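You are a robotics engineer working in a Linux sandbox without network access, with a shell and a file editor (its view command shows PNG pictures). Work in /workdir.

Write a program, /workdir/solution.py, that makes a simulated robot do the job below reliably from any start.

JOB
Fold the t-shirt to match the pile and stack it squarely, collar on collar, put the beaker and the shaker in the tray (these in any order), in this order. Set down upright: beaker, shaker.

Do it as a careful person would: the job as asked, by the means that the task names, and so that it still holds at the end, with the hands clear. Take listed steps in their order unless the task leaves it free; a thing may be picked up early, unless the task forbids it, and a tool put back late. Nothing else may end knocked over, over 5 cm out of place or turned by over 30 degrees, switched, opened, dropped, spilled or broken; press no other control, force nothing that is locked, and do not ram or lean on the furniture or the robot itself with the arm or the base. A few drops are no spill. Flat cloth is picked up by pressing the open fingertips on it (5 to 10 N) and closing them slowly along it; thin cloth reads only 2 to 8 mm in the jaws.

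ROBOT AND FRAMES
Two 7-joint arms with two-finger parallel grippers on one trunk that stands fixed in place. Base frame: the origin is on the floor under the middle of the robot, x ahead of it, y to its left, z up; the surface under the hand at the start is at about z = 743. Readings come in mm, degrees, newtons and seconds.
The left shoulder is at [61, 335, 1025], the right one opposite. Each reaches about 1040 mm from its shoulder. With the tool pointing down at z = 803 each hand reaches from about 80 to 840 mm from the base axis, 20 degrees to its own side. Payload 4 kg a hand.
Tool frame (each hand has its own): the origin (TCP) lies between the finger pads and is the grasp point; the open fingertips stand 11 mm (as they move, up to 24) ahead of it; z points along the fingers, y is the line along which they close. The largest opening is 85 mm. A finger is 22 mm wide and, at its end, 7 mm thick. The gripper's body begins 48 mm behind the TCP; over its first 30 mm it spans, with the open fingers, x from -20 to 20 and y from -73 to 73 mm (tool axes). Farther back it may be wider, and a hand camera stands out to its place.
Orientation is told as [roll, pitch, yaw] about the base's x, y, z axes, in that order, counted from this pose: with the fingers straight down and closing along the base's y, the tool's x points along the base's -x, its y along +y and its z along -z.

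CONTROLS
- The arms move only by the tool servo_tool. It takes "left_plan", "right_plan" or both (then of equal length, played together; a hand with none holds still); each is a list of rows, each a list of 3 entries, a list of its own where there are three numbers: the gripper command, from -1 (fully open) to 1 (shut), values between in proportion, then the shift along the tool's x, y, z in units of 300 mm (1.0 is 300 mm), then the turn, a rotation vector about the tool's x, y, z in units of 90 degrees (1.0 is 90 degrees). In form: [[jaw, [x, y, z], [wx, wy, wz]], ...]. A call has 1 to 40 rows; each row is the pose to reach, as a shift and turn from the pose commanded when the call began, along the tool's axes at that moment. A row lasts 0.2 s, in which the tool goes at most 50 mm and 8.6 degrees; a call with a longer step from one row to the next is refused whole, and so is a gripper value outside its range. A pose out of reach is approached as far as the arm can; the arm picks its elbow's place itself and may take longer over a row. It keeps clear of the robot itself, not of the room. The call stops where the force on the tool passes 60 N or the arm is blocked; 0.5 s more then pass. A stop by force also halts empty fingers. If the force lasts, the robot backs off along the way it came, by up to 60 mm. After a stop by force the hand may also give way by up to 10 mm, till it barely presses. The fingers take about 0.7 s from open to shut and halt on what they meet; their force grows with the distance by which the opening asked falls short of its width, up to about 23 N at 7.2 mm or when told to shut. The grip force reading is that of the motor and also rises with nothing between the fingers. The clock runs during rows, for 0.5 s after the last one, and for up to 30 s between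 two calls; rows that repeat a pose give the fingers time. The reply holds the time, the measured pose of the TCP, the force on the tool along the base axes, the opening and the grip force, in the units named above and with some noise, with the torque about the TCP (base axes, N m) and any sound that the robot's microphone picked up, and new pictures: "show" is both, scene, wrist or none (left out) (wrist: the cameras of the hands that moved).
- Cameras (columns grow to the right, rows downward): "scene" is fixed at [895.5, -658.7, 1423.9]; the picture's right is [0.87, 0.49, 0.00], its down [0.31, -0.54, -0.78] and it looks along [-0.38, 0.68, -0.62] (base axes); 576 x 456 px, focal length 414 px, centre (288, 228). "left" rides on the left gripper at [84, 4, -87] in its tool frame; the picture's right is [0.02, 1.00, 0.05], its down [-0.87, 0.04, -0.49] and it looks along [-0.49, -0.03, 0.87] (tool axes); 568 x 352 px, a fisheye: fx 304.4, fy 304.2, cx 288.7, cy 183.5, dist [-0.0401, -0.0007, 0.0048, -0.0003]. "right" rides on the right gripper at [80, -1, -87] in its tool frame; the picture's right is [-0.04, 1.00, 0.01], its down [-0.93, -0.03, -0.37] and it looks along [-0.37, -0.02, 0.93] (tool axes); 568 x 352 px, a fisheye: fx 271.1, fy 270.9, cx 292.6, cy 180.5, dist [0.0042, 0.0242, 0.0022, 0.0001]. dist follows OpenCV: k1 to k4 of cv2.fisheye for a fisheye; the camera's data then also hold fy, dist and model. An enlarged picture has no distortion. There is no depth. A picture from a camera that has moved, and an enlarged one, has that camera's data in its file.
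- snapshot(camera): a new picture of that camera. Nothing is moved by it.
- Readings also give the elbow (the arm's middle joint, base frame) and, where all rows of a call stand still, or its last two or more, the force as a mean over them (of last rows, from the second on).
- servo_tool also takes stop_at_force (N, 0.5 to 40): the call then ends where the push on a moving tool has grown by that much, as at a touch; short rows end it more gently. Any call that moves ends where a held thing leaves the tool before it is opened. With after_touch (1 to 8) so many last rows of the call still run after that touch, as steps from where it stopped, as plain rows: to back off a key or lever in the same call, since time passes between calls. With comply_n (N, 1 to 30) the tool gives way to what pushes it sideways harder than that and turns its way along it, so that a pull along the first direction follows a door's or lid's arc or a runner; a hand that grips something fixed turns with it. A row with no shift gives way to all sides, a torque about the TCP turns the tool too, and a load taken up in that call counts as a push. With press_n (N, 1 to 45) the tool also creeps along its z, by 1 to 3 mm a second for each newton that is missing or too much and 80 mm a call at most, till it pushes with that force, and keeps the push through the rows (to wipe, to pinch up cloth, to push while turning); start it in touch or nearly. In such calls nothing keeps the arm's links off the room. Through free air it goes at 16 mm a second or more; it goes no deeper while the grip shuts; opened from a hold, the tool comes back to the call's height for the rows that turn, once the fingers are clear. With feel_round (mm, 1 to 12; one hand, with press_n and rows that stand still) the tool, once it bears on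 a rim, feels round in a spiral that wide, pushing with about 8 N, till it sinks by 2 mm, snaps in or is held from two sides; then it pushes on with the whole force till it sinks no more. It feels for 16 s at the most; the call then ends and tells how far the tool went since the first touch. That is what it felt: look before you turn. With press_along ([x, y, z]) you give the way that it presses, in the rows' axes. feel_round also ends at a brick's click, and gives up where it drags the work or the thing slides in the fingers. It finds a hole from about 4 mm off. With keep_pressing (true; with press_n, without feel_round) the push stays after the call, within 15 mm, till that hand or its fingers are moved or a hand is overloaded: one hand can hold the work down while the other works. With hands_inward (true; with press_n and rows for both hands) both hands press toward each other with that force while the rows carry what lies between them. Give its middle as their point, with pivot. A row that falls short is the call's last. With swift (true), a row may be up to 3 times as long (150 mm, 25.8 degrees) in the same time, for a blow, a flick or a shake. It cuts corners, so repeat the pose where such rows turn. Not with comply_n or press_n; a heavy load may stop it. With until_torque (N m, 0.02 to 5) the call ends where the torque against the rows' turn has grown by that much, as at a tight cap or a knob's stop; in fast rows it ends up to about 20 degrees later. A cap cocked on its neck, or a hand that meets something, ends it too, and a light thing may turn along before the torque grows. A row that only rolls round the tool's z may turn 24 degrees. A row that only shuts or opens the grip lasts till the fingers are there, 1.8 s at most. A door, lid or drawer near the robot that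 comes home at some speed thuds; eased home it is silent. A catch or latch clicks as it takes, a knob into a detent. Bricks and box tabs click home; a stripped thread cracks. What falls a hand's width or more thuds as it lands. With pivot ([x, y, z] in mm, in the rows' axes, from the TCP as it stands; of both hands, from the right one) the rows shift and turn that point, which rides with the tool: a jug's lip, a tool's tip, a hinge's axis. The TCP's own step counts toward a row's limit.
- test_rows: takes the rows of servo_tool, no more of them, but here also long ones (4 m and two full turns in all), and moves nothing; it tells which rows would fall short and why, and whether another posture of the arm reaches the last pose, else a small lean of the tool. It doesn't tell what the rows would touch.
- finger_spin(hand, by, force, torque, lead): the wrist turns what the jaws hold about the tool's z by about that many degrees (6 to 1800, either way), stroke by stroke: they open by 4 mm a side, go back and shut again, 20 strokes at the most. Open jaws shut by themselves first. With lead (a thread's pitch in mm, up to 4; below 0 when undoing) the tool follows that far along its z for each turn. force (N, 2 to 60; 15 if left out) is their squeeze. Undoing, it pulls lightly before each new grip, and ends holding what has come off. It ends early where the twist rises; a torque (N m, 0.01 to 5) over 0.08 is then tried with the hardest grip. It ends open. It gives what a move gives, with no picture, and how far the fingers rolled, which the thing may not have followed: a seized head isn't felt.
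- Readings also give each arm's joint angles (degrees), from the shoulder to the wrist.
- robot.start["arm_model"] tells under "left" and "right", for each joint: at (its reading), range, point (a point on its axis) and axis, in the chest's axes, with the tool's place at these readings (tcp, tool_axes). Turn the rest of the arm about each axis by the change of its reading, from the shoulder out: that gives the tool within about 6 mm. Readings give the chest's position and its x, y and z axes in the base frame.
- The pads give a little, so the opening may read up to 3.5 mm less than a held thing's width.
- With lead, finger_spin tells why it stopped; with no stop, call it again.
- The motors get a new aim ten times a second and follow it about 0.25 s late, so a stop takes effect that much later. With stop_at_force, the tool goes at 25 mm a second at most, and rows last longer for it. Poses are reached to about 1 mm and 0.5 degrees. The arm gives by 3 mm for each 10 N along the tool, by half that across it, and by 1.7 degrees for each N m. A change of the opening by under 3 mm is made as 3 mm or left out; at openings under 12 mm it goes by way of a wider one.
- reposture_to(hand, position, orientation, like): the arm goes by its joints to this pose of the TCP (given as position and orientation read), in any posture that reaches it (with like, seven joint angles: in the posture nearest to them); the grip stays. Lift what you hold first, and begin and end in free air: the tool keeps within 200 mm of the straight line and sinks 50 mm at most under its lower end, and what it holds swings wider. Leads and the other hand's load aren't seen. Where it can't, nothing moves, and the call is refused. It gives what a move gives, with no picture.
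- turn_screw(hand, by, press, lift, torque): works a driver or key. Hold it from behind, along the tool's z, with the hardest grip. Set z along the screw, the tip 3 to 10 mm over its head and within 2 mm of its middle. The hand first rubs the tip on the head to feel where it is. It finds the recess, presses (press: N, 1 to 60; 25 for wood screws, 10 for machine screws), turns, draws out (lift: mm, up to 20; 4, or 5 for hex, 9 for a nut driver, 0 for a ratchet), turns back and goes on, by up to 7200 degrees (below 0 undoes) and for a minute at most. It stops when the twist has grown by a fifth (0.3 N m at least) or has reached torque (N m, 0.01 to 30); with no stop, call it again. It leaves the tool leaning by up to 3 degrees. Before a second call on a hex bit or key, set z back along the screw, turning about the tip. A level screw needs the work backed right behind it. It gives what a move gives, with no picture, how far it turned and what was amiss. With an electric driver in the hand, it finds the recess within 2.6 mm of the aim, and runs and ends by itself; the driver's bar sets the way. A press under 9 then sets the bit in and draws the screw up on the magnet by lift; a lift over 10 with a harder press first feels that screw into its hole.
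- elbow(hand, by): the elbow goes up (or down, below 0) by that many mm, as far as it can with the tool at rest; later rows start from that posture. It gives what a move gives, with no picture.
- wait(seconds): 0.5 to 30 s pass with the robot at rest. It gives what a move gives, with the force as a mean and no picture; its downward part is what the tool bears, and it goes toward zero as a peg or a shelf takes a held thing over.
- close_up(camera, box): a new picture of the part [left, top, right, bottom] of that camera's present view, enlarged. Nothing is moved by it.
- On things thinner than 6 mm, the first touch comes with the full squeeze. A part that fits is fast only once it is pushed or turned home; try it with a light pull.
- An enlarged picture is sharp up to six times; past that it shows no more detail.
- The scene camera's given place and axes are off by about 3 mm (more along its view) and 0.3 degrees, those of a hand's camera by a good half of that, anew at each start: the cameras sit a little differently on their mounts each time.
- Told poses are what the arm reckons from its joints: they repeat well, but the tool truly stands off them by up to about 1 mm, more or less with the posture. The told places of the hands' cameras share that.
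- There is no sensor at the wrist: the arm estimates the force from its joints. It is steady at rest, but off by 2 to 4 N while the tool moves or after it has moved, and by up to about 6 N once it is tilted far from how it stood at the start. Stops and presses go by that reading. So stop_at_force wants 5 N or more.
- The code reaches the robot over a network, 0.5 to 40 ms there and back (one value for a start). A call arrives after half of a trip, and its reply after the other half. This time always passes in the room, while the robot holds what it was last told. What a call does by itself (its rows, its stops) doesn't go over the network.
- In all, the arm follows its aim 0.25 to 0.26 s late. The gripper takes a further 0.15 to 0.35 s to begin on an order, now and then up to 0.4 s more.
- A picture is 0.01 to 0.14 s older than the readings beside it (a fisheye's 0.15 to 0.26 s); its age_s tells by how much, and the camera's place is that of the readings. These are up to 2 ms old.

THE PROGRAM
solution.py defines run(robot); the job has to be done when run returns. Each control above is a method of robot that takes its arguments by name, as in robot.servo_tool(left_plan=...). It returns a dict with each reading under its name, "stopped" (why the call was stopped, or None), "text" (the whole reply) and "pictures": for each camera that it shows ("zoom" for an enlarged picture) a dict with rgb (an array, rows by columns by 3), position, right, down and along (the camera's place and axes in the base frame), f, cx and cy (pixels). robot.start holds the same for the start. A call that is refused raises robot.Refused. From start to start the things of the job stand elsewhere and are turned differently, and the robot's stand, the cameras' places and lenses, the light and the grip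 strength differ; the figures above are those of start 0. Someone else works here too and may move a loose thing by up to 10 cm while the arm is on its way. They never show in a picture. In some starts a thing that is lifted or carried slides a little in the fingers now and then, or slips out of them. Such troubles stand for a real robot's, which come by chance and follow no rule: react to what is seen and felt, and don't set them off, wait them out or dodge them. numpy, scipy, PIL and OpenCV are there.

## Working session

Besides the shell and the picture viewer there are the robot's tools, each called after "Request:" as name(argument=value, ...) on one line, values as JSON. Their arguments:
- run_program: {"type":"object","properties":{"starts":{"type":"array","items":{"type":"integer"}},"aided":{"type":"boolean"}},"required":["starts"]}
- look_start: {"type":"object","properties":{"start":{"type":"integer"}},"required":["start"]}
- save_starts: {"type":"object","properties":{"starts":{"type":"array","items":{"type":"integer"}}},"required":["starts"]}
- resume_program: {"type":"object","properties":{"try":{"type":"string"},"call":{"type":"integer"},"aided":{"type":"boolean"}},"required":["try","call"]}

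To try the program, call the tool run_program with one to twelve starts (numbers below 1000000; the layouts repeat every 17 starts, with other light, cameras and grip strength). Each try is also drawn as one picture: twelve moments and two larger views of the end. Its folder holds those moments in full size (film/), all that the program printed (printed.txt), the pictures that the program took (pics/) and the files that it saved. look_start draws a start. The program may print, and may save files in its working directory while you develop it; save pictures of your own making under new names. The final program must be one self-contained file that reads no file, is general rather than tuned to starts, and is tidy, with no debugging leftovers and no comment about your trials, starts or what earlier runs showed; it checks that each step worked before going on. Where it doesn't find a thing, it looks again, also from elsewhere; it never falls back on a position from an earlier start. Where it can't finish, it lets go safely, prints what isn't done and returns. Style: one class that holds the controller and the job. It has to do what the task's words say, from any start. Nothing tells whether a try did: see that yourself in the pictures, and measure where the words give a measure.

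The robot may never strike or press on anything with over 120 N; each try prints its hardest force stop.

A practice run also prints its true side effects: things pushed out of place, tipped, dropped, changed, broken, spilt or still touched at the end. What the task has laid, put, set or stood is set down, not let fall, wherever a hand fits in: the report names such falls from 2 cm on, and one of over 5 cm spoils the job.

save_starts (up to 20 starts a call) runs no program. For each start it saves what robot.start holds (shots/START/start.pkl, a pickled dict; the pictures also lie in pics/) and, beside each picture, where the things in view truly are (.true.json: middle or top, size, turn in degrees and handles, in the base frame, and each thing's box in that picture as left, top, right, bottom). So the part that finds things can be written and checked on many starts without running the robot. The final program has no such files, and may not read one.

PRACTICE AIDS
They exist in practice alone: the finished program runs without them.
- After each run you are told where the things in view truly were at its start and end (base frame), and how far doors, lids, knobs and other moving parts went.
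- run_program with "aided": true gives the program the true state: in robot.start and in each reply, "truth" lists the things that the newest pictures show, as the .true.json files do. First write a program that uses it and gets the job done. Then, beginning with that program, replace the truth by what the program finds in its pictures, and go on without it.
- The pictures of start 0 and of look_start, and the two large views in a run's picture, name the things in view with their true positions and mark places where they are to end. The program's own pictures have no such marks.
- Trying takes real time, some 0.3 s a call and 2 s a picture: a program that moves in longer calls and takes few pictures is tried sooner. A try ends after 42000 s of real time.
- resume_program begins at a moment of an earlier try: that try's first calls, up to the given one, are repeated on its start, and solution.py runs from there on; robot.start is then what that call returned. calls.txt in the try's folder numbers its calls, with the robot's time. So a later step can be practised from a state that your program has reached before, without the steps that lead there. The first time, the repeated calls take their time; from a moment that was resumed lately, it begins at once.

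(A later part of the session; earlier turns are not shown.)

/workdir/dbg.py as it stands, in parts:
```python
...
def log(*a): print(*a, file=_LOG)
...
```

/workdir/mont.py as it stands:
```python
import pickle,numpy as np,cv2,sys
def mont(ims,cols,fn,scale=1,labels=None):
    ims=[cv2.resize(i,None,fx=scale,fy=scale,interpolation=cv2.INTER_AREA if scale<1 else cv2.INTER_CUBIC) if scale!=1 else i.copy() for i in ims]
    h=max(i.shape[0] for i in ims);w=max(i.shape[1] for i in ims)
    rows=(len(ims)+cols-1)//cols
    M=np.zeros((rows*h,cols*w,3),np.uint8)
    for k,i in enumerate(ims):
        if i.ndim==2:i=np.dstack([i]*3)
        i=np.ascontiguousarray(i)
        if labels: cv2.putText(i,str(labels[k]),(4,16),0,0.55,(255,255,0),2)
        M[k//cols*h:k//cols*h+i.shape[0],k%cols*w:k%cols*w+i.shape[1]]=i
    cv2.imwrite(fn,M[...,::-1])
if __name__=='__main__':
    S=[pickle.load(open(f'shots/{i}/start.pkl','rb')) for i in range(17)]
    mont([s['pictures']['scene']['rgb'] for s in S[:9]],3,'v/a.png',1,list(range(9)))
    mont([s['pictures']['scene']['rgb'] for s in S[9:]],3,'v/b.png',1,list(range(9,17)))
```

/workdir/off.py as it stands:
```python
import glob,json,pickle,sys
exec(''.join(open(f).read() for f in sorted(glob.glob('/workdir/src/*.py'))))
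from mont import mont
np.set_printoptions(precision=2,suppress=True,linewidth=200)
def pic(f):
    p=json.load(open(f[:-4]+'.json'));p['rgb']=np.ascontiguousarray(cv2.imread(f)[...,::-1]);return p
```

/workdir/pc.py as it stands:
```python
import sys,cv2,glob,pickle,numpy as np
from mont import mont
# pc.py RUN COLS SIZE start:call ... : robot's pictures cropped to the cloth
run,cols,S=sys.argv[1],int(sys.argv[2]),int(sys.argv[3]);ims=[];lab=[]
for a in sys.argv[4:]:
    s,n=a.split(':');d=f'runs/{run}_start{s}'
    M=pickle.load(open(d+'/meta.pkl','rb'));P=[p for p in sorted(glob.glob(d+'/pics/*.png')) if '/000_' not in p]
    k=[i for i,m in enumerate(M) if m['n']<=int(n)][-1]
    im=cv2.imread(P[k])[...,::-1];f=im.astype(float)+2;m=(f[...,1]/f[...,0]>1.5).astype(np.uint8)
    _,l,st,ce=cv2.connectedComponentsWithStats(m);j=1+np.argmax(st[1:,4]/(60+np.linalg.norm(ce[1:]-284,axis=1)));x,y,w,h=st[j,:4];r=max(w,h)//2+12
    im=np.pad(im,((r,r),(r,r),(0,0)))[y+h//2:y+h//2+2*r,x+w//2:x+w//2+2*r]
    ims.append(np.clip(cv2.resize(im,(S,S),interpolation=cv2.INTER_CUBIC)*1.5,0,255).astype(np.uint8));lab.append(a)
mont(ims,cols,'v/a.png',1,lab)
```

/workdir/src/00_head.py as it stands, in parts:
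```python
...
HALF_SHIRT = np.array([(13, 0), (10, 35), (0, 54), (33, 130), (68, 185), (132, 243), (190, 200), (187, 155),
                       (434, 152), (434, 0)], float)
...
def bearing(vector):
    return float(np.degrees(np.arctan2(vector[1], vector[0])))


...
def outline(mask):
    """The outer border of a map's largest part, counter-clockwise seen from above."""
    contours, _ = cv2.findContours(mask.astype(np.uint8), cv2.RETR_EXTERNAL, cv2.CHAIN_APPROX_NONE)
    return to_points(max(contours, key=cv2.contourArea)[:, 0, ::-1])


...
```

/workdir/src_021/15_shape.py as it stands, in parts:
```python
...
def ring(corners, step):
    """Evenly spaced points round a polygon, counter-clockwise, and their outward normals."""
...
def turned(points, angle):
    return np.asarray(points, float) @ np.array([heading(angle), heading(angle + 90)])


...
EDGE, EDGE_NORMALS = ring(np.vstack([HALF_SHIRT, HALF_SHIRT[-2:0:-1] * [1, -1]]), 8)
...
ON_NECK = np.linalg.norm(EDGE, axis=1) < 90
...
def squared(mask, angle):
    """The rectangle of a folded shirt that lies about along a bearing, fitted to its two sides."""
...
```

View /workdir/v/a.png

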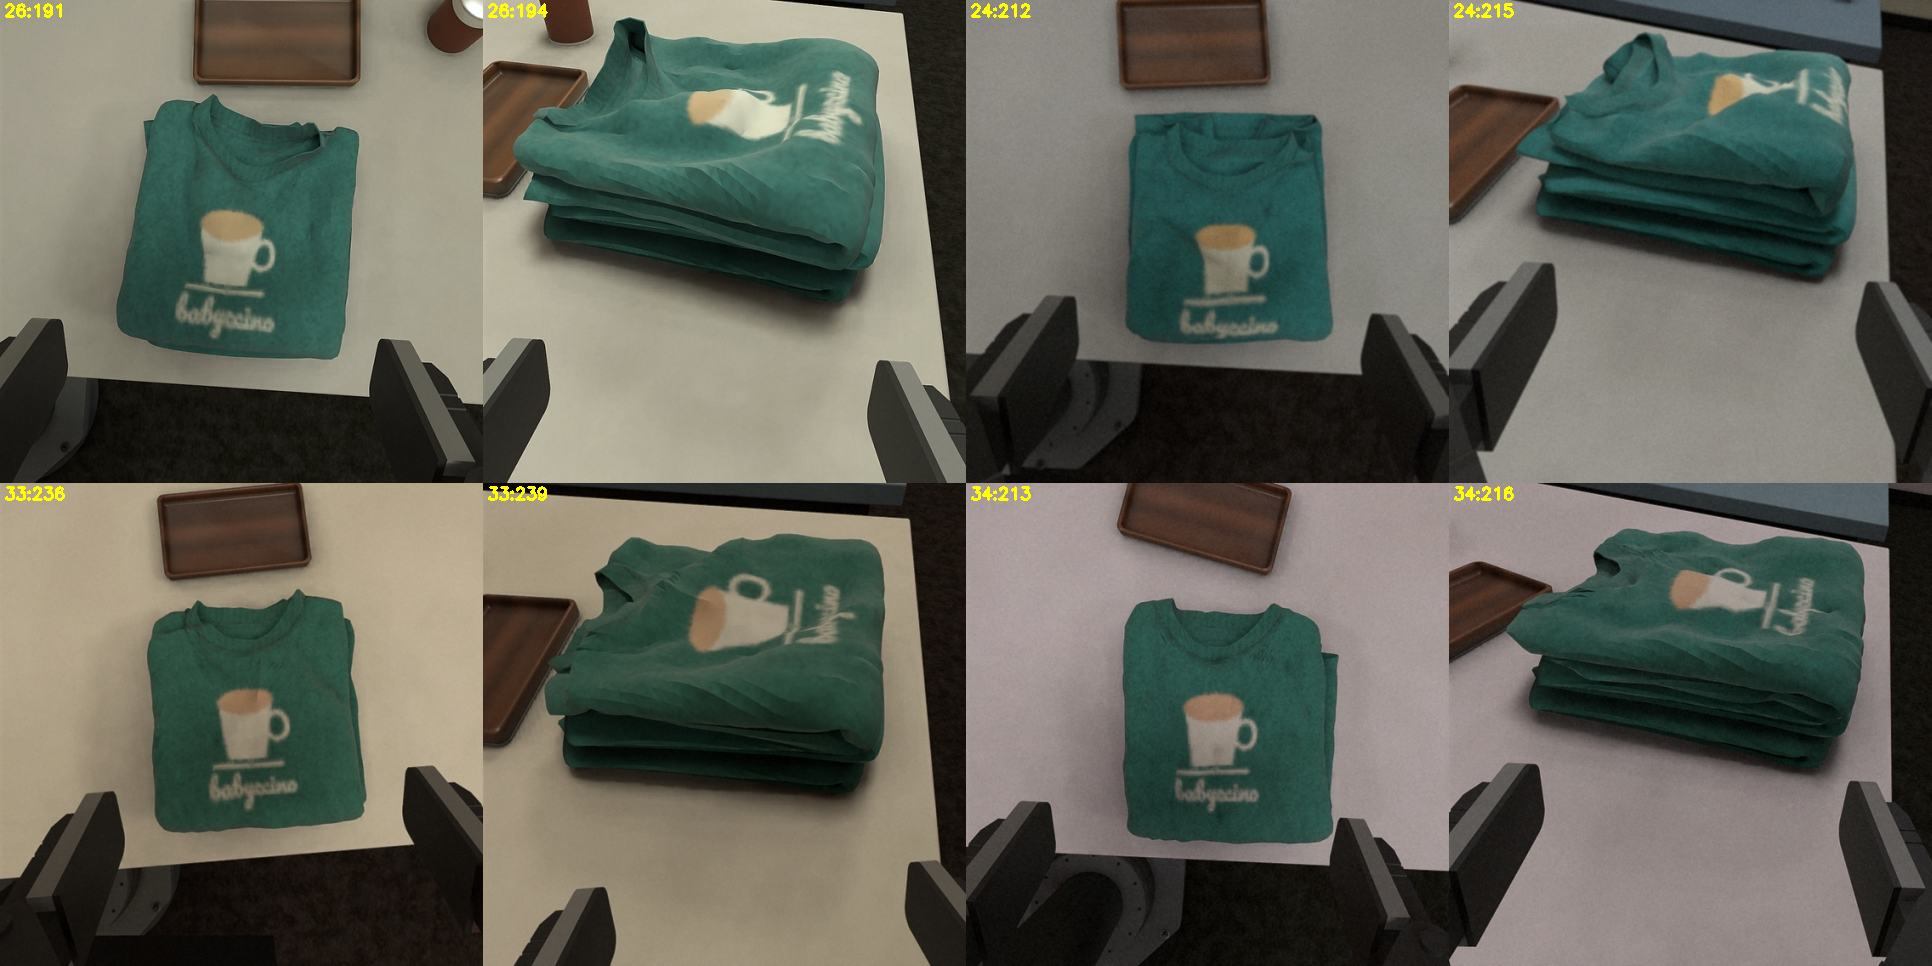

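```bash
cd /workdir && cat > ln.py <<'EOF'
# ln.py RUNS: packet length before and after the flip
import re,sys,glob,numpy as np
for r in sys.argv[1:]:
  for d in sorted(glob.glob(f'runs/{r}_start*'),key=lambda d:int(re.search(r'start(\d+)',d)[1])):
    t=open(d+'/log.txt').read()
    a=re.search(r'DO stack \d+ (\S+) .*\n INSIDE (\S+)',t);b=re.search(r'RESULT (\S+) top (\S+)',t);v=re.search(r'VARIANT (.*)',t);p=re.search(r'NOTE piled (\S+) (\S+) (\S+)',t);s=re.findall(r'NOTE strip (\S+) True',t);f=re.search(r'FOLDED \d+ \S+ \S+ (\S+) \S+ print (\S+)',t)
    if not(a and b): continue
    L=eval(a[1]);In=np.array(eval(a[2]));R=np.array(eval(b[1]));q=R[:4][np.argsort(R[:4,0])]
    print(d[5:],v[1] if v else '','strip',s[0],'L',L[0],'hem short',(L[0]//2-In[:2,0]),'neck',L[0]//2-In[4,0],'| n2f',int(R[4,0]-q[:2,0].mean()),'c2c',int(q[2:,0].mean()-q[:2,0].mean()),'fold',int(q[:2,0].mean()),'y',int(q[:2,1].mean()),int(q[2:,1].mean()),R[4,1],'top',b[2],p[1],p[2],'pile',f[1],f[2])
EOF
python ln.py 021 022; python - <<'EOF'
import pickle,sys,numpy as np
sys.path.insert(0,'/workdir')
from mont import mont
ims=[];lab=[]
for s in (24,26,33,34):
    for t,c in (('before','right'),('after','right'),('laid','right'),('after','left')):
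        D=pickle.load(open(f'/workdir/runs/022_start{s}/{t}1.pkl','rb'));ims.append(np.clip(D['P'][c]['rgb']*1.5,0,255).astype(np.uint8));lab.append(f'{s} {t} {c}')
mont(ims,4,'/workdir/v/a.png',0.85,lab)
EOF
```

```text
021_start1 44 17 22 strip [444,195,93] L 227 hem short [28 20] neck 14 | n2f 178 c2c 202 fold -104 y -12 0 -11 top 38.0 [221,195,92] [-24,-15] pile [229,189] [10,3]
021_start3 44 17 8 strip [440,190,94] L 227 hem short [24 16] neck 13 | n2f 172 c2c 196 fold -89 y -19 2 2 top 43.0 [223,205,88] [-14,-18] pile [232,190] [10,2]
021_start4 44 9 22 strip [437,208,92] L 232 hem short [31 33] neck 11 | n2f 176 c2c 195 fold -94 y -8 -3 -6 top 40.0 [214,204,93] [-2,-10] pile [230,189] [10,3]
021_start6 32 17 8 strip [443,187,94] L 231 hem short [32 24] neck 15 | n2f 181 c2c 191 fold -89 y -22 4 9 top 42.0 [218,202,90] [-4,-11] pile [229,189] [10,3]
021_start7 44 17 8 strip [444,199,90] L 233 hem short [34 61] neck 13 | n2f 161 c2c 184 fold -97 y -23 6 -8 top 53.0 [223,209,86] [-15,-12] pile [230,190] [10,3]
021_start9 32 9 22 strip [442,192,93] L 238 hem short [41 41] neck 10 | n2f 196 c2c 196 fold -94 y -16 1 -8 top 33.0 [227,195,91] [11,-16] pile [230,190] [11,4]
021_start10 32 17 8 strip [437,185,95] L 233 hem short [40 25] neck 11 | n2f 179 c2c 199 fold -104 y -15 -9 0 top 35.0 [214,190,94] [-1,-8] pile [227,188] [11,3]
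021_start16 32 9 22 strip [442,199,94] L 238 hem short [34 38] neck 11 | n2f 193 c2c 192 fold -91 y -11 0 6 top 36.0 [216,197,92] [6,3] pile [228,187] [10,3]
021_start17 32 17 8 strip [438,188,94] L 237 hem short [39 66] neck 15 | n2f 194 c2c 193 fold -102 y -5 1 -4 top 39.0 [212,198,93] [-1,-8] pile [228,188] [11,4]
021_start22 44 17 8 strip [445,185,92] L 238 hem short [50 40] neck 10 | n2f 188 c2c 193 fold -91 y -3 -3 -18 top 49.0 [215,187,93] [2,-7] pile [228,186] [10,3]
022_start23  strip [444,188,93] L 234 hem short [52 25] neck 12 | n2f 194 c2c 192 fold -97 y 0 -2 -2 top 39.0 [224,192,92] [7,-8] pile [231,190] [11,4]
022_start24  strip [449,188,92] L 234 hem short [32 29] neck 12 | n2f 168 c2c 196 fold -87 y -7 -2 -7 top 45.0 [212,186,94] [-6,-8] pile [227,188] [10,4]
022_start26  strip [439,189,95] L 235 hem short [42 38] neck 11 | n2f 193 c2c 190 fold -92 y 5 -1 -8 top 48.0 [226,199,90] [11,4] pile [230,190] [11,3]
022_start27  strip [446,194,93] L 237 hem short [51 58] neck 15 | n2f 191 c2c 183 fold -108 y 5 -5 -9 top 38.0 [223,198,91] [-12,-3] pile [228,189] [11,3]
022_start30  strip [442,197,92] L 230 hem short [54 18] neck 13 | n2f 179 c2c 189 fold -89 y 4 -1 -9 top 40.0 [210,192,94] [10,3] pile [229,188] [9,2]
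022_start31  strip [442,194,93] L 233 hem short [40 25] neck 17 | n2f 189 c2c 195 fold -111 y -6 2 -3 top 34.0 [228,195,91] [-9,-11] pile [229,189] [11,3]
022_start32  strip [435,190,94] L 230 hem short [29 27] neck 10 | n2f 184 c2c 201 fold -103 y -2 -1 -11 top 35.0 [218,192,93] [-5,-1] pile [231,190] [10,3]
022_start33  strip [442,190,95] L 237 hem short [39 38] neck 9 | n2f 198 c2c 193 fold -100 y 2 -8 -8 top 36.0 [218,195,93] [12,3] pile [227,188] [11,3]
022_start34  strip [439,193,92] L 242 hem short [46 57] neck 9 | n2f 202 c2c 188 fold -100 y -8 -19 0 top 38.0 [227,200,91] [16,3] pile [227,188] [11,3]
```

View /workdir/v/a.png

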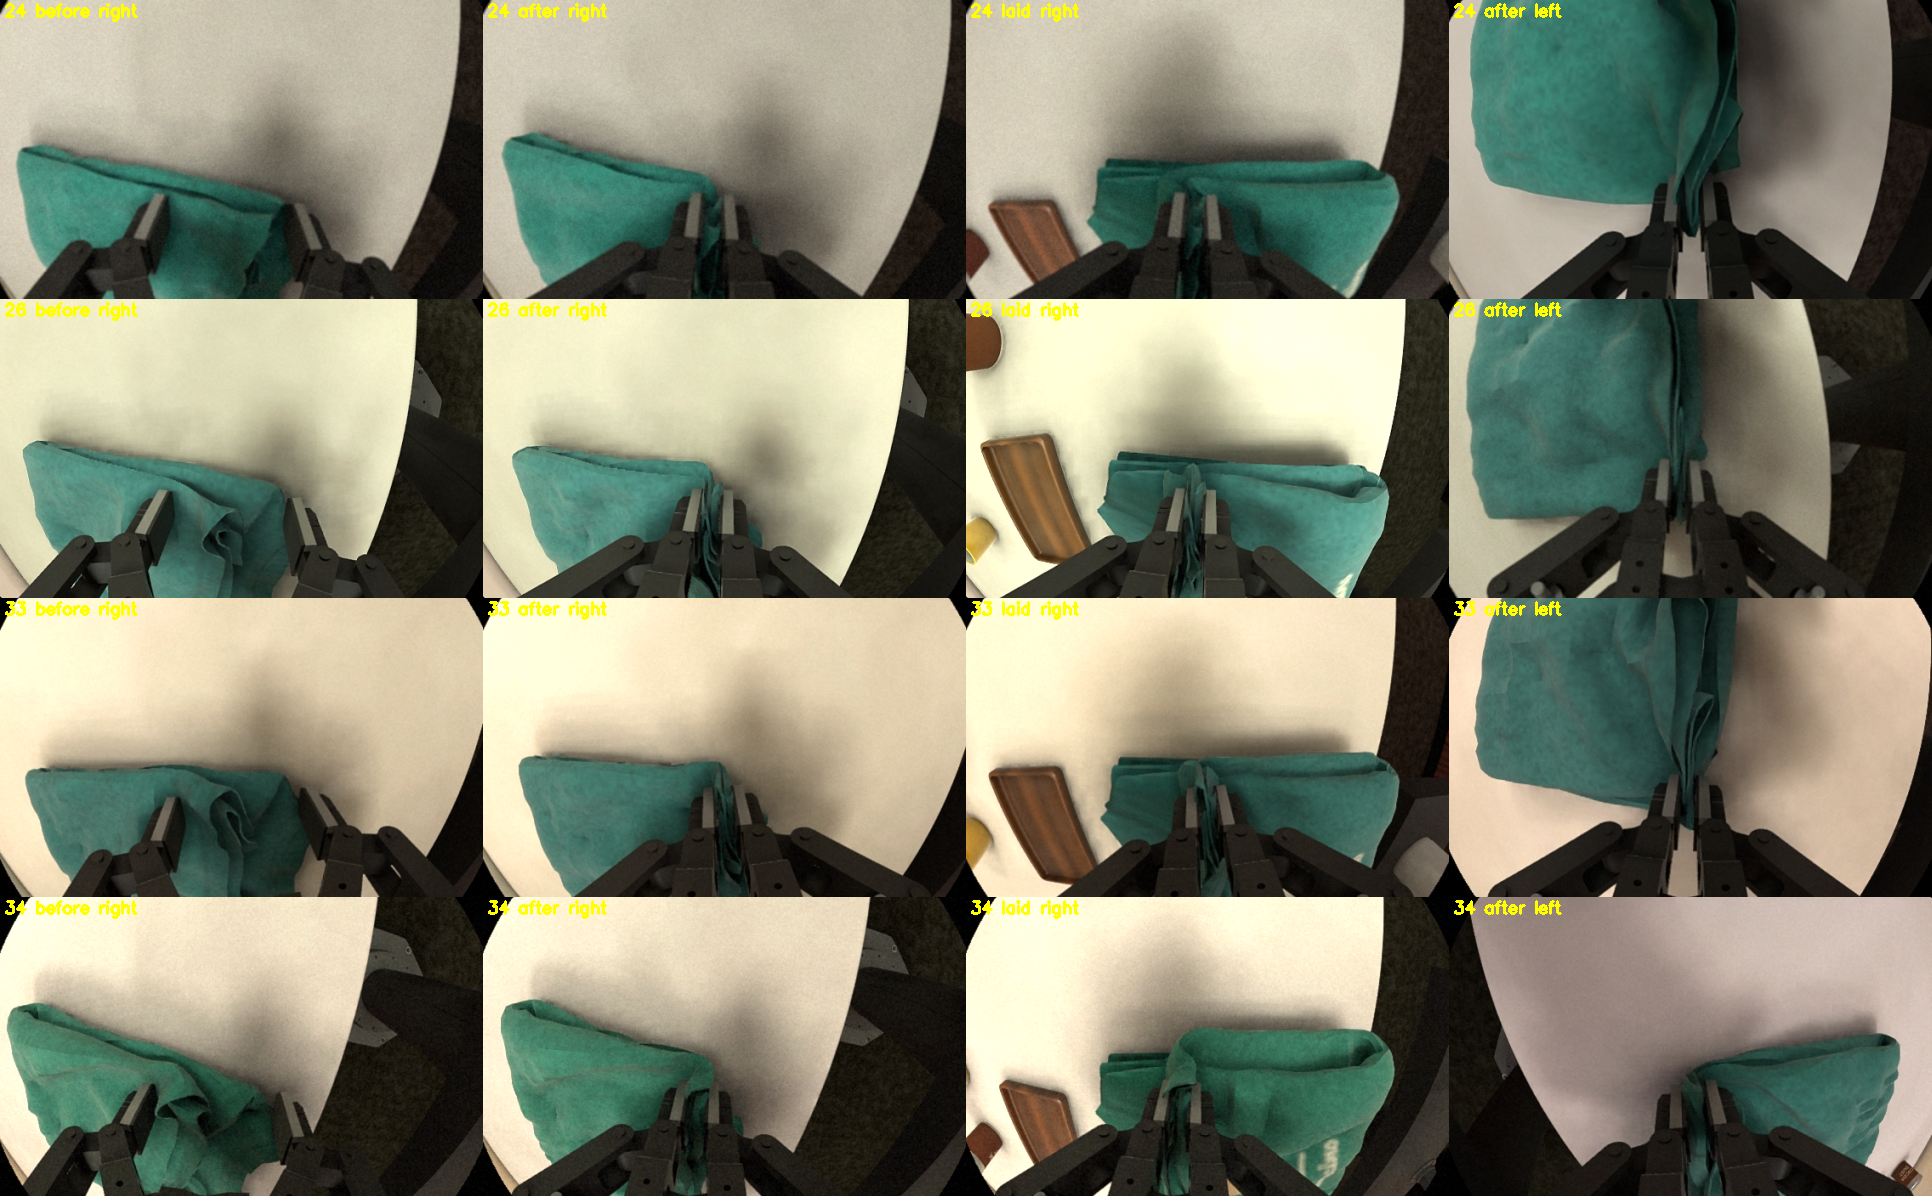

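```bash
cd /workdir && A=""; for s in 23 24 26 27 30 31 32 33 34 28; do n=$(grep -B3 "NOTE strip" runs/022_start$s/log.txt | grep -oP '^SEE \K\d+' | head -1); A="$A $s:$n"; done; python pc.py 022 5 380 $A; cp v/a.png v/b.png;  A=""; for s in 23 24 26 27 30 31 32 33 34 28; do n=$(grep -oP "DO fold_sides \K\d+" runs/022_start$s/log.txt | head -1); A="$A $s:$n"; done; python pc.py 022 5 380 $A; for s in 23 24 26 27 30 31 32 33 34 28 29; do echo -n "$s "; grep -B1 "^SEE" runs/022_start$s/log.txt | grep -oP 'top\d+' | tr '\n' ' '; echo; done
```

```text
23 
24 top54 
26 
27 
30 
31 
32 
33 
34 
28 
29 top44 
```

View /workdir/v/a.png

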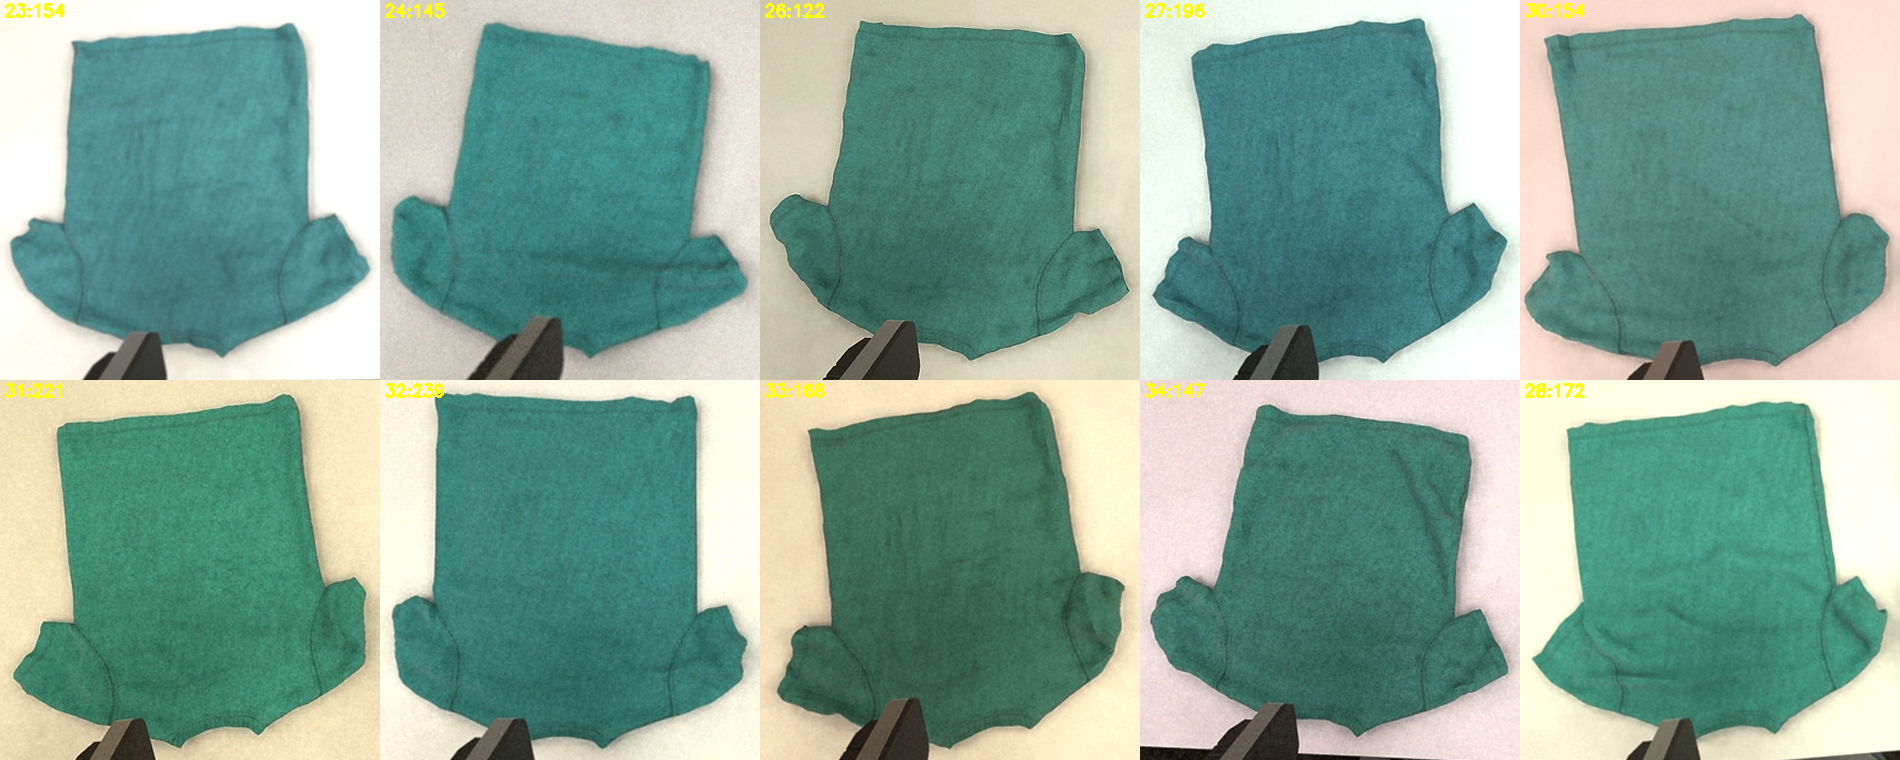

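View /workdir/v/b.png

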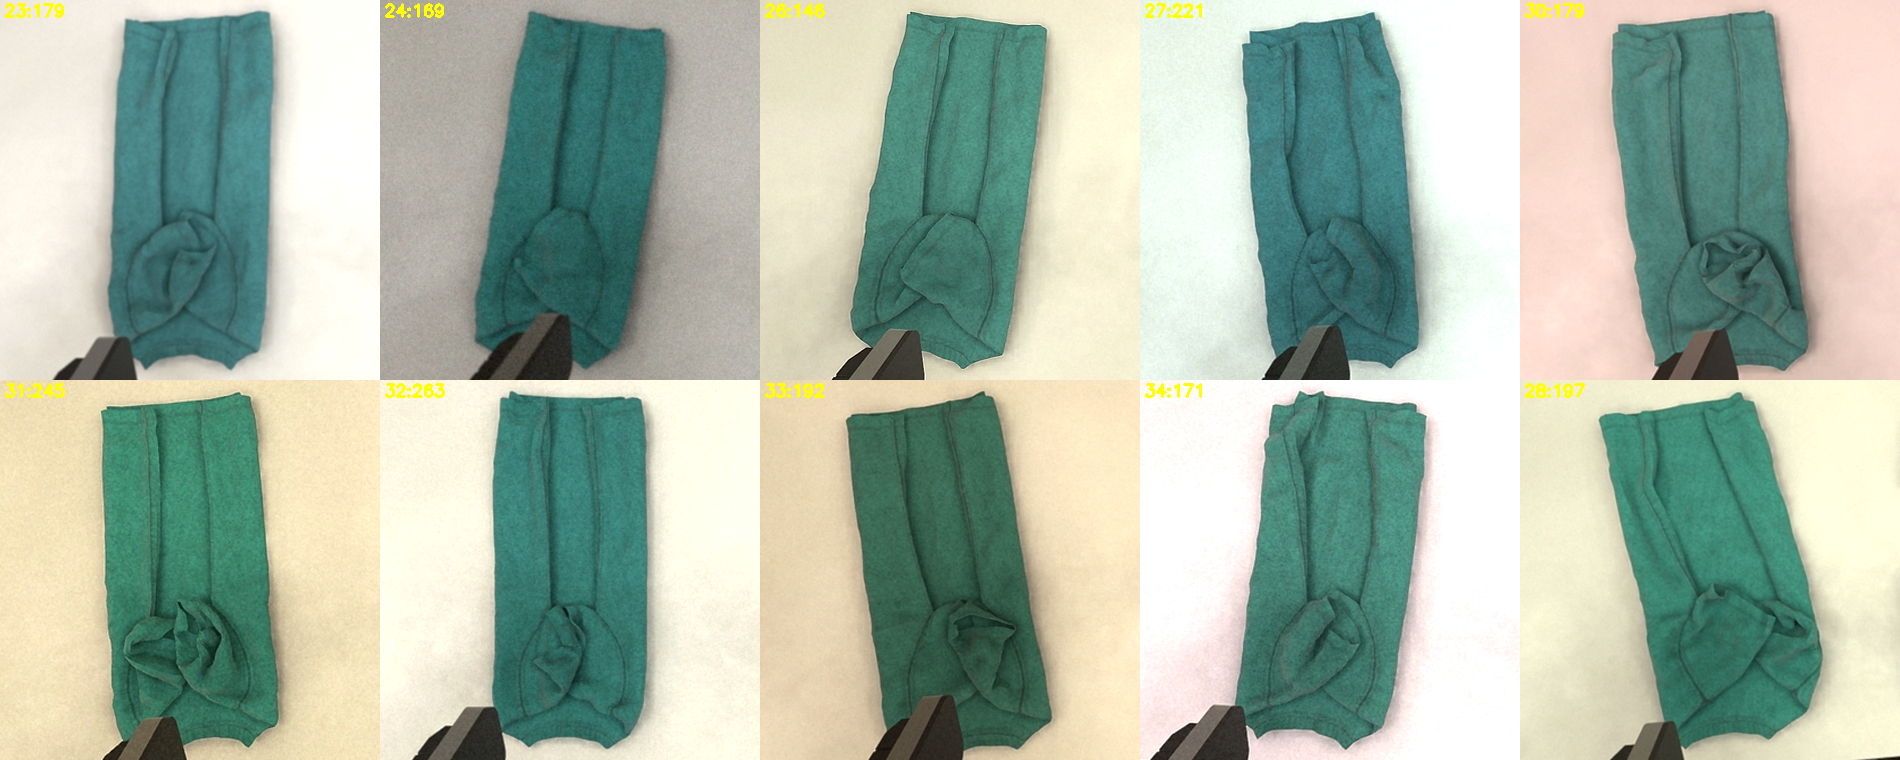

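```bash
cd /workdir; cat > tp.py <<'EOF'
# tp.py RUN: true top height of the shirt at each look from the ready state on
import re,sys,glob,pickle
for d in sorted(glob.glob(f'runs/{sys.argv[1]}_start*'),key=lambda d:int(re.search(r'start(\d+)',d)[1])):
    t=open(d+'/log.txt').read();M=pickle.load(open(d+'/meta.pkl','rb'));a=re.search(r'DO fold_sides (\d+)',t)
    if not a: continue
    o=[]
    for n in [int(x) for x in re.findall(r'\nSEE (\d+)',t) if int(x)>=int(a[1])][:4]:
        m=[m for m in M if m['shirt'] and m['n']<=n][-1];o.append(f"{m['shirt']['top_z']-m['z']:.0f}/{m['shirt']['centre'][2]-m['z']:.0f}")
    print(d[5:],*o,re.findall(r'RESULT \S+ top (\S+)',t))
EOF
python tp.py 022; python tp.py 021; cat tl.sh; ./tl.sh 022 34 "DO fold_sides" 60 | cut -c1-230
```

```text
022_start23 23/4 22/5 35/8 46/13 ['39.0']
022_start24 27/5 31/6 29/9 40/13 ['45.0']
022_start26 26/5 28/6 32/8 42/13 ['48.0']
022_start27 20/4 24/6 42/8 40/13 ['38.0']
022_start28 28/4 31/5 40/8 40/8 []
022_start29 23/5 37/6 36/8 36/8 []
022_start30 19/3 25/5 39/7 36/12 ['40.0']
022_start31 20/3 33/5 43/7 38/12 ['34.0']
022_start32 23/4 34/6 40/7 44/12 ['35.0']
022_start33 28/4 29/6 38/8 41/13 ['36.0']
022_start34 24/5 30/7 38/9 48/14 ['38.0']
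021_start1 25/4 25/6 35/7 37/12 ['38.0', '36.0']
021_start3 24/3 26/4 40/7 43/12 ['43.0', '42.0']
021_start4 21/3 33/5 34/7 41/12 ['40.0', '47.0']
021_start6 22/4 27/6 31/8 41/13 ['42.0', '41.0']
021_start7 22/4 24/6 35/7 48/13 ['53.0', '39.0']
021_start9 21/4 28/6 35/8 41/12 ['33.0', '33.0']
021_start10 21/4 23/5 36/7 38/12 ['35.0', '31.0']
021_start16 22/4 25/6 30/8 42/13 ['36.0', '36.0']
021_start17 21/4 29/6 38/8 45/14 ['39.0', '39.0']
021_start22 24/4 24/5 35/7 41/12 ['49.0', '40.0']
#!/bin/bash
# tl.sh RUN START from-pattern [n]: condensed log
awk "/$3/,/^END/" runs/$1_start$2/log.txt | sed -E 's/ j\[[^]]*\]//g; s/ F\[[^]]*\]//g; s/<[a-z_<]*//; s/ servo//' | grep -vE 'repos|wait|travel|snaps|close|File|\^\^' | uniq | cut -c1-130 | head -${4:-40}
DO fold_sides 147 0.83
DO fold_over 147
#151 pinch w1948 t329.7 L[758,-24] h10.3 [-1,15,0] g26.1 R[465,-104] h14.1 [-2,37,0] g25.5
      shirt [[764,236,748],[772,-18,748],[450,-105,750],[482,342,744]] neck[373,135,745] C[[402,270],[458,-113],[776,-24],[775,254
#152 pinch w2113 t337.4 L[758,-25] h4.6 [-1,16,0] g2.7 R[467,-102] h7.5 [-2,38,1] g2.4
      shirt [[771,225,748],[771,-26,754],[452,-102,749],[484,341,744]] neck[374,130,745] C[[449,-103],[780,-25],[781,245],[442,327
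#153 follow w2164 t340.4 L[759,67] h13.5 [-2,15,0] g2.7 R[473,150] h21.7 [-1,37,-1] g2.4
      shirt [[771,225,748],[772,66,762],[458,150,763],[484,341,744]] neck[373,131,745] C[[383,41],[793,34],[782,244],[442,327]] to
#154 set_gap w2181 t341.5 L[760,68] h12.7 [-2,15,0] g21.6 R[473,150] h22.6 [-1,37,-1] g22.5
      shirt [[771,226,748],[774,66,763],[465,144,764],[484,341,744]] neck[373,130,745] C[[382,41],[792,31],[782,244],[442,327]] to
#155 let_go w2208 t343.8 L[761,110] h72.4 [-2,15,0] g44.7 R[474,191] h82.5 [-1,37,-1] g45.3
      shirt [[771,226,748],[775,81,756],[468,161,758],[484,341,744]] neck[373,130,745] C[[382,41],[792,31],[782,244],[442,327]] to
SEE 159 area 110052 rect [438,336]
DO fold_over 159
#163 pinch w2232 t356.2 L[779,234] h11.8 [-3,22,0] g26.1 R[500,352] h11.0 [17,23,0] g26.4
      shirt [[771,226,745],[775,81,756],[468,161,758],[484,341,744]] neck[373,130,745] C[[382,41],[792,31],[781,245],[443,327]] to
#164 pinch w2406 t363.3 L[781,232] h6.5 [-3,23,0] g2.7 R[502,352] h7.6 [17,23,0] g3.6
      shirt [[771,233,751],[775,85,756],[469,163,758],[482,351,744]] neck[375,134,745] C[[382,44],[793,35],[788,232],[445,332]] to
#165 follow w2499 t366.5 L[774,176] h13.7 [-3,22,0] g2.7 R[487,89] h20.5 [-22,22,0] g2.4
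      shirt [[764,177,758],[775,85,757],[471,156,757],[477,101,753]] neck[374,132,745] C[[381,43],[793,36],[781,194],[376,210]] to
#166 set_gap w2537 t367.8 L[774,177] h13.6 [-3,22,0] g21.9 R[487,89] h20.5 [-22,22,0] g22.5
      shirt [[765,178,757],[776,85,756],[471,158,756],[480,105,755]] neck[374,132,745] C[[381,43],[793,36],[782,197],[376,210]] to
#167 let_go w2577 t369.9 L[771,135] h73.8 [-3,22,0] g44.7 R[484,46] h80.5 [-22,22,0] g45.3
      shirt [[771,184,757],[775,85,756],[471,158,756],[479,101,756]] neck[374,132,745] C[[381,43],[793,36],[767,210],[376,210]] to
SEE 171 area 77980 rect [439,191]
NOTE strip [439,193,92] True
DO fold_across 171
#175 pinch w2603 t389.8 L[758,189] h7.5 [89,0,0] g33.9 R[780,40] h12.1 [69,22,0] g33.9
      shirt [[772,187,752],[775,84,755],[471,158,756],[479,101,756]] neck[374,132,745] C[[381,43],[793,35],[769,211],[376,210]] to
#176 pinch w2756 t397.3 L[758,187] h4.5 [89,0,0] g5.1 R[782,44] h7.4 [69,23,0] g2.1
      shirt [[760,185,747],[794,81,757],[482,155,756],[491,97,756]] neck[384,126,745] C[[394,38],[799,31],[768,210],[386,205]] top
#177 follow w2813 t400.6 L[434,194] h19.2 [88,0,0] g5.1 R[405,51] h18.7 [108,22,0] g2.1
      shirt [[436,192,761],[406,92,759],[459,158,753],[462,97,754]] neck[362,133,745] C[[368,44],[564,14],[578,202],[368,212]] top
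#178 set_gap w2834 t401.7 L[434,194] h19.2 [88,0,0] g21.9 R[406,51] h18.8 [108,22,0] g21.6
      shirt [[443,191,764],[408,92,759],[462,157,753],[463,98,754]] neck[363,135,745] C[[367,44],[566,13],[579,202],[371,214]] top
#179 let_go w2870 t403.9 L[380,195] h81.9 [88,0,0] g44.7 R[350,52] h81.9 [108,22,0] g44.7
      shirt [[407,201,764],[407,91,758],[461,158,754],[462,98,754]] neck[363,135,745] C[[367,45],[566,14],[579,202],[370,213]] top
SEE 183 area 42064 rect [243,188]
DO stack 183 [242,188,92] -8 
 INSIDE [[75,-76],[64,34],[17,-39],[10,21],[112,-5]]
FOLDED 188 [482,-286] 5.7 [227,187] 0.933 print [11,3]
#192 pinch w2915 t432.7 L[404,201] h7.4 [84,0,-11] g69.9 R[396,50] h8.6 [-86,0,11] g70.5
      shirt [[407,201,763],[407,91,758],[461,158,754],[462,98,754]] neck[363,135,745] C[[367,45],[566,13],[579,202],[370,214]] top
      shirt [[407,201,763],[407,91,758],[461,158,754],[462,98,754]] neck[363,135,745] C[[367,45],[566,14],[579,202],[370,214]] top
#197 pinch w3019 t437.7 L[408,199] h7.9 [84,0,-12] g9.3 R[401,53] h6.6 [-87,0,11] g9.6
      shirt [[407,198,770],[400,91,764],[445,158,754],[445,97,755]] neck[386,134,746] C[[395,26],[544,10],[564,199],[404,218]] top
      shirt [[407,198,769],[400,91,764],[445,158,754],[445,97,755]] neck[386,134,746] C[[395,26],[544,10],[564,199],[404,218]] top
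#202 follow w3214 t445.6 L[518,-209] h53.4 [94,0,1] g8.4 R[516,-362] h53.7 [-96,0,0] g8.7
      shirt [[521,-210,815],[525,-325,811],[487,-250,795],[491,-317,789]] neck[499,-276,805] C[[371,-212],[387,-399],[512,-398],[5
      shirt [[521,-210,814],[525,-325,811],[487,-250,795],[491,-317,789]] neck[499,-276,805] C[[371,-212],[387,-399],[512,-398],[5
#207 set_gap w3329 t448.9 L[518,-209] h54.7 [94,0,1] g21.9 R[518,-362] h54.2 [-96,0,0] g21.6
      shirt [[528,-210,816],[534,-324,809],[486,-251,796],[491,-317,789]] neck[499,-277,809] C[[371,-212],[387,-399],[522,-387],[5
#208 let_go w3395 t451.7 L[609,-206] h116.2 [94,-9,-7] g45.3 R[606,-361] h118.1 [-96,1,0] g44.7
      shirt [[559,-213,793],[550,-323,793],[494,-250,797],[495,-316,791]] neck[583,-274,787] C[[376,-208],[389,-399],[559,-392],[5
FOLDED 213 [483,-295] 5.8 [227,200] 0.912 print [27,15] on pile [16,3] 19
INSIDE [[83,74],[63,-35],[15,43],[9,-22],[101,11]]
NOTE piled [227,200,91] [16,3] 19 True
#217 judge w3408 t467.7 R[424,-101] h210.7 [-74,75,0] g85.2
RESULT [[-97,88],[-104,-104],[65,-114],[110,75],[102,0]] top 38.0
DO fill_tray 218
```

```bash
cd /workdir && cat mt.py; python mt.py 4 1.2 runs/022_start25/see109.npz runs/022_start25/see139.npz runs/022_start32/see116.npz runs/022_start32/see141.npz runs/022_start32/see176.npz runs/022_start33/see120.npz runs/022_start31/see148.npz runs/022_start29/see220.npz; cat > t15.py <<'EOF'
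from off import *
import re
for d in sorted(glob.glob('runs/02[0-9]_start*')):
    t=open(d+'/log.txt').read()
    for n,r in re.findall(r'SEE (\d+) .*\nNOTE strip \S+ (\w+)',t):
        D=np.load(f'{d}/see{int(n):03}.npz');strip=squared(D['mask'],bearing(D['frame'][1]))
        border = cKDTree(turned(outline(strip["mask"]) - strip["centre"], -bearing(strip["axis"])))
        necks = np.mgrid[-8:9:2, -44:45:2].reshape(2, -1).T - [strip["length"] / 2, 0]
        c=np.minimum(border.query(necks[:, None] + EDGE[ON_NECK])[0], 6).mean(1)
        print(d[5:],n,r,necks[c.argmin()][1],round(c.min(),1),np.rint(turned(D['truth'][:,:2]-strip['centre'],-bearing(strip['axis']))[:,1]),round(strip['width']))
EOF
python t15.py
```

```text
from off import *
def draw(f,size=300):
    d=np.load(f); m=d['mask']; b=match_shirt(m); sh=dict(mask=m,outline=outline(m),printed=d['printed'])
    im=np.ascontiguousarray(cv2.imread(f.replace('see','map').replace('.npz','.jpg'))[::-1,::-1,::-1])
    px=lambda p:tuple(int(c) for c in np.rint(to_cells(p))[::-1])
    for p,s,fr in zip(b['edge'],b['shows'],b['folds']==0):
        cv2.circle(im,px(p),1,(255,160,0) if not fr else (0,255,0) if s else (0,0,0),-1)
    for W in (np.outer([1,.85,.7],SHOULDER),HEM-[(0,30),(0,55)]):
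        for side in (1,-1):
            for w in W:
                g=edge_point(sh,b,np.array(w)*(1,side))
                if g: cv2.circle(im,px(g[1]),6,(255,0,0),1); cv2.line(im,px(g[1]),px(g[1]+40*g[2]),(255,0,0),2); break
    im=im[::-1,::-1]; p=np.argwhere(m[::-1,::-1]); c=(p.min(0)+p.max(0))//2
    im=np.pad(im,((size//2,)*2,(size//2,)*2,(0,0)))[c[0]:c[0]+size,c[1]:c[1]+size]
    return im,f.split('start')[1].replace('/see',':')[:-4]+f' s{b["score"]:.2f}'
if __name__=='__main__':
    r=[draw(f) for f in sys.argv[3:]]
    mont([x[0] for x in r],int(sys.argv[1]),'v/a.png',float(sys.argv[2]),[x[1] for x in r])
020_start0 279 True 14.0 2.6 [ 29. -32.  -0.  22.  12.] 186
020_start1 154 True -16.0 2.5 [ 30. -33.  39. -31. -10.] 192
020_start10 180 True 8.0 2.0 [ 39. -26. -50.  34.   7.] 196
020_start11 279 True 2.0 2.7 [ 40. -21.  12.  15.   6.] 196
020_start12 252 True -18.0 3.0 [ 46. -42.  35.  27. -10.] 205
020_start15 215 True 10.0 2.2 [ 37. -27.   7. -18.   7.] 194
020_start16 185 True 6.0 2.3 [ 21. -40.  40.  -3.   5.] 189
020_start2 231 True 6.0 2.7 [ 13. -44.  48. -45.   0.] 185
020_start3 154 True 6.0 2.1 [ 40. -38.  -4.  -3.   4.] 190
020_start5 224 False 26.0 2.5 [ 45. -35. -33.  -4.  20.] 201
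020_start5 323 True 2.0 2.3 [ 37. -51. -37. -48.   6.] 200
020_start9 200 True 10.0 2.7 [ 48. -34.  38. -17.   0.] 197
021_start1 158 True -10.0 2.6 [ 39. -26.  31. -27.  -7.] 195
021_start10 281 True 8.0 2.2 [ 30. -34.  36.  34.   7.] 185
021_start16 183 True 8.0 2.2 [ 22. -49.  35. -38.  11.] 199
021_start17 189 True -8.0 2.4 [ 49. -21.  24. -36.   1.] 188
021_start22 209 True -10.0 3.0 [ 52. -33.  40.  52.   3.] 185
021_start3 211 True 16.0 2.3 [ 29. -22.  39.  30.   9.] 190
021_start4 154 True 4.0 1.2 [ 34. -36. -34.   3.   3.] 208
021_start6 207 True -2.0 2.6 [ 53. -30.  36. -34.   6.] 187
021_start7 295 True -2.0 2.5 [ 49. -24.  16. -35.   2.] 199
021_start9 187 True -12.0 1.9 [ 32. -23.  28. -26. -13.] 192
022_start23 179 True -8.0 2.9 [ 25. -40.  32.   3.  -1.] 188
022_start24 169 True -4.0 2.7 [ 34. -30.  50. -11.   2.] 188
022_start26 146 True 0.0 2.6 [ 38. -36.  40.  14.   8.] 189
022_start27 221 True -2.0 2.0 [ 44. -36.   9. -31.   1.] 194
022_start28 197 False 22.0 3.2 [ 50. -31. -28. -44.  36.] 211
022_start29 177 False 24.0 3.3 [ 51. -24. -42.   3.   9.] 193
022_start30 179 True -16.0 2.5 [ 33. -45. -21. -24.  -9.] 197
022_start31 245 True -2.0 2.5 [ 38. -28. -12.  15.  -8.] 194
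022_start32 263 True 10.0 2.4 [ 26. -26.   5.  21.   4.] 190
022_start33 192 True 0.0 2.4 [ 30. -40. -33. -47.   3.] 190
022_start34 171 True 14.0 2.2 [ 73. -26.  40. -17.  11.] 193
```

View /workdir/v/a.png

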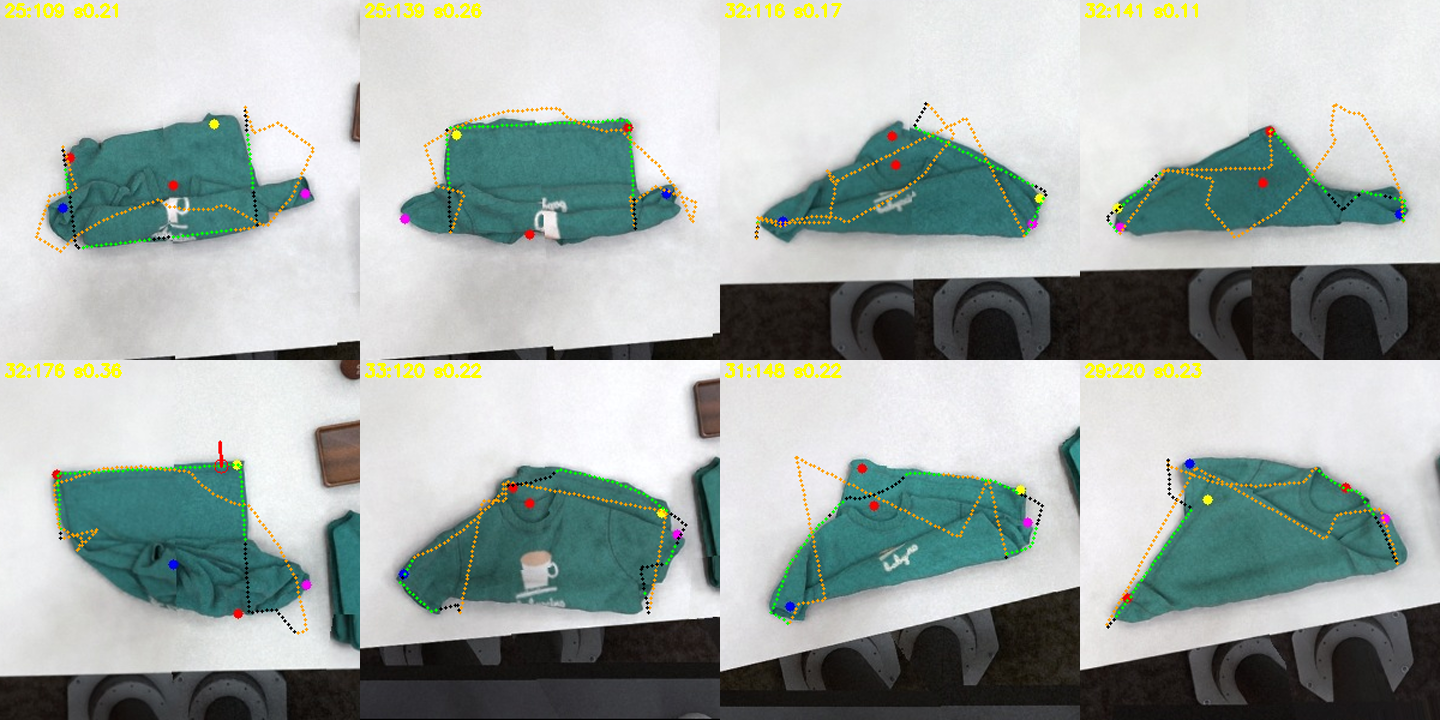

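```bash
cd /workdir && cat > t15.py <<'EOF'
from off import *
import re
R=[];ims=[];lab=[]
for d in sorted(glob.glob('runs/02[0-9]_start*')):
    t=open(d+'/log.txt').read()
    for n,r in re.findall(r'SEE (\d+) .*\nNOTE strip \S+ (\w+)',t):
        D=np.load(f'{d}/see{int(n):03}.npz');strip=squared(D['mask'],bearing(D['frame'][1]))
        B=turned(outline(strip["mask"]) - strip["centre"], -bearing(strip["axis"]));border=cKDTree(B)
        necks = np.mgrid[-8:9:2, -44:45:2].reshape(2, -1).T - [strip["length"] / 2, 0]
        e=[]
        for P in (EDGE[ON_NECK],ring(np.vstack([HALF_SHIRT, HALF_SHIRT[-2:0:-1] * [1, -1]]), 2)[0]):
          for rad in (70,90):
            Q=P[np.linalg.norm(P,axis=1)<rad]
            e.append(necks[np.minimum(border.query(necks[:, None] + Q)[0], 6).mean(1).argmin()][1])
        Q=EDGE[np.linalg.norm(EDGE,axis=1)<80]
        c=np.array([np.minimum(border.query(necks[:, None] + turned(Q,a))[0], 6).mean(1) for a in range(-9,10,3)]).min(0);e.append(necks[c.argmin()][1])
        e.append(np.mean([b[(b[:,0]).argmin(),1] for b in (B[B[:,1]>10],B[B[:,1]<-10])]))
        T=turned(D['truth'][:,:2]-strip['centre'],-bearing(strip['axis']))[4]
        R.append(np.array(e)-T[1])
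        im=np.full((120,440,3),255,np.uint8);px=lambda p:(int(220-2*p[1]),int(100-2*(p[0]+strip['length']/2)))
        for p in B: cv2.circle(im,px(p),1,(0,0,0),-1)
        for p in Q+necks[c.argmin()]: cv2.circle(im,px(p),2,(0,160,0),-1)
        cv2.circle(im,px(T),4,(255,0,0),-1);ims.append(im);lab.append(d[5:])
R=np.array(R);print(R.mean(0).round(1),R.std(0).round(1),np.abs(R).max(0).round())
mont(ims[-16:],4,'v/a.png',1,lab[-16:])
EOF
python t15.py
```

```text
[-0.  -1.2 -0.1 -0.6  1.  -0.4] [6.  6.5 6.3 6.4 4.5 2.6] [20. 15. 24. 17. 14. 10.]
```

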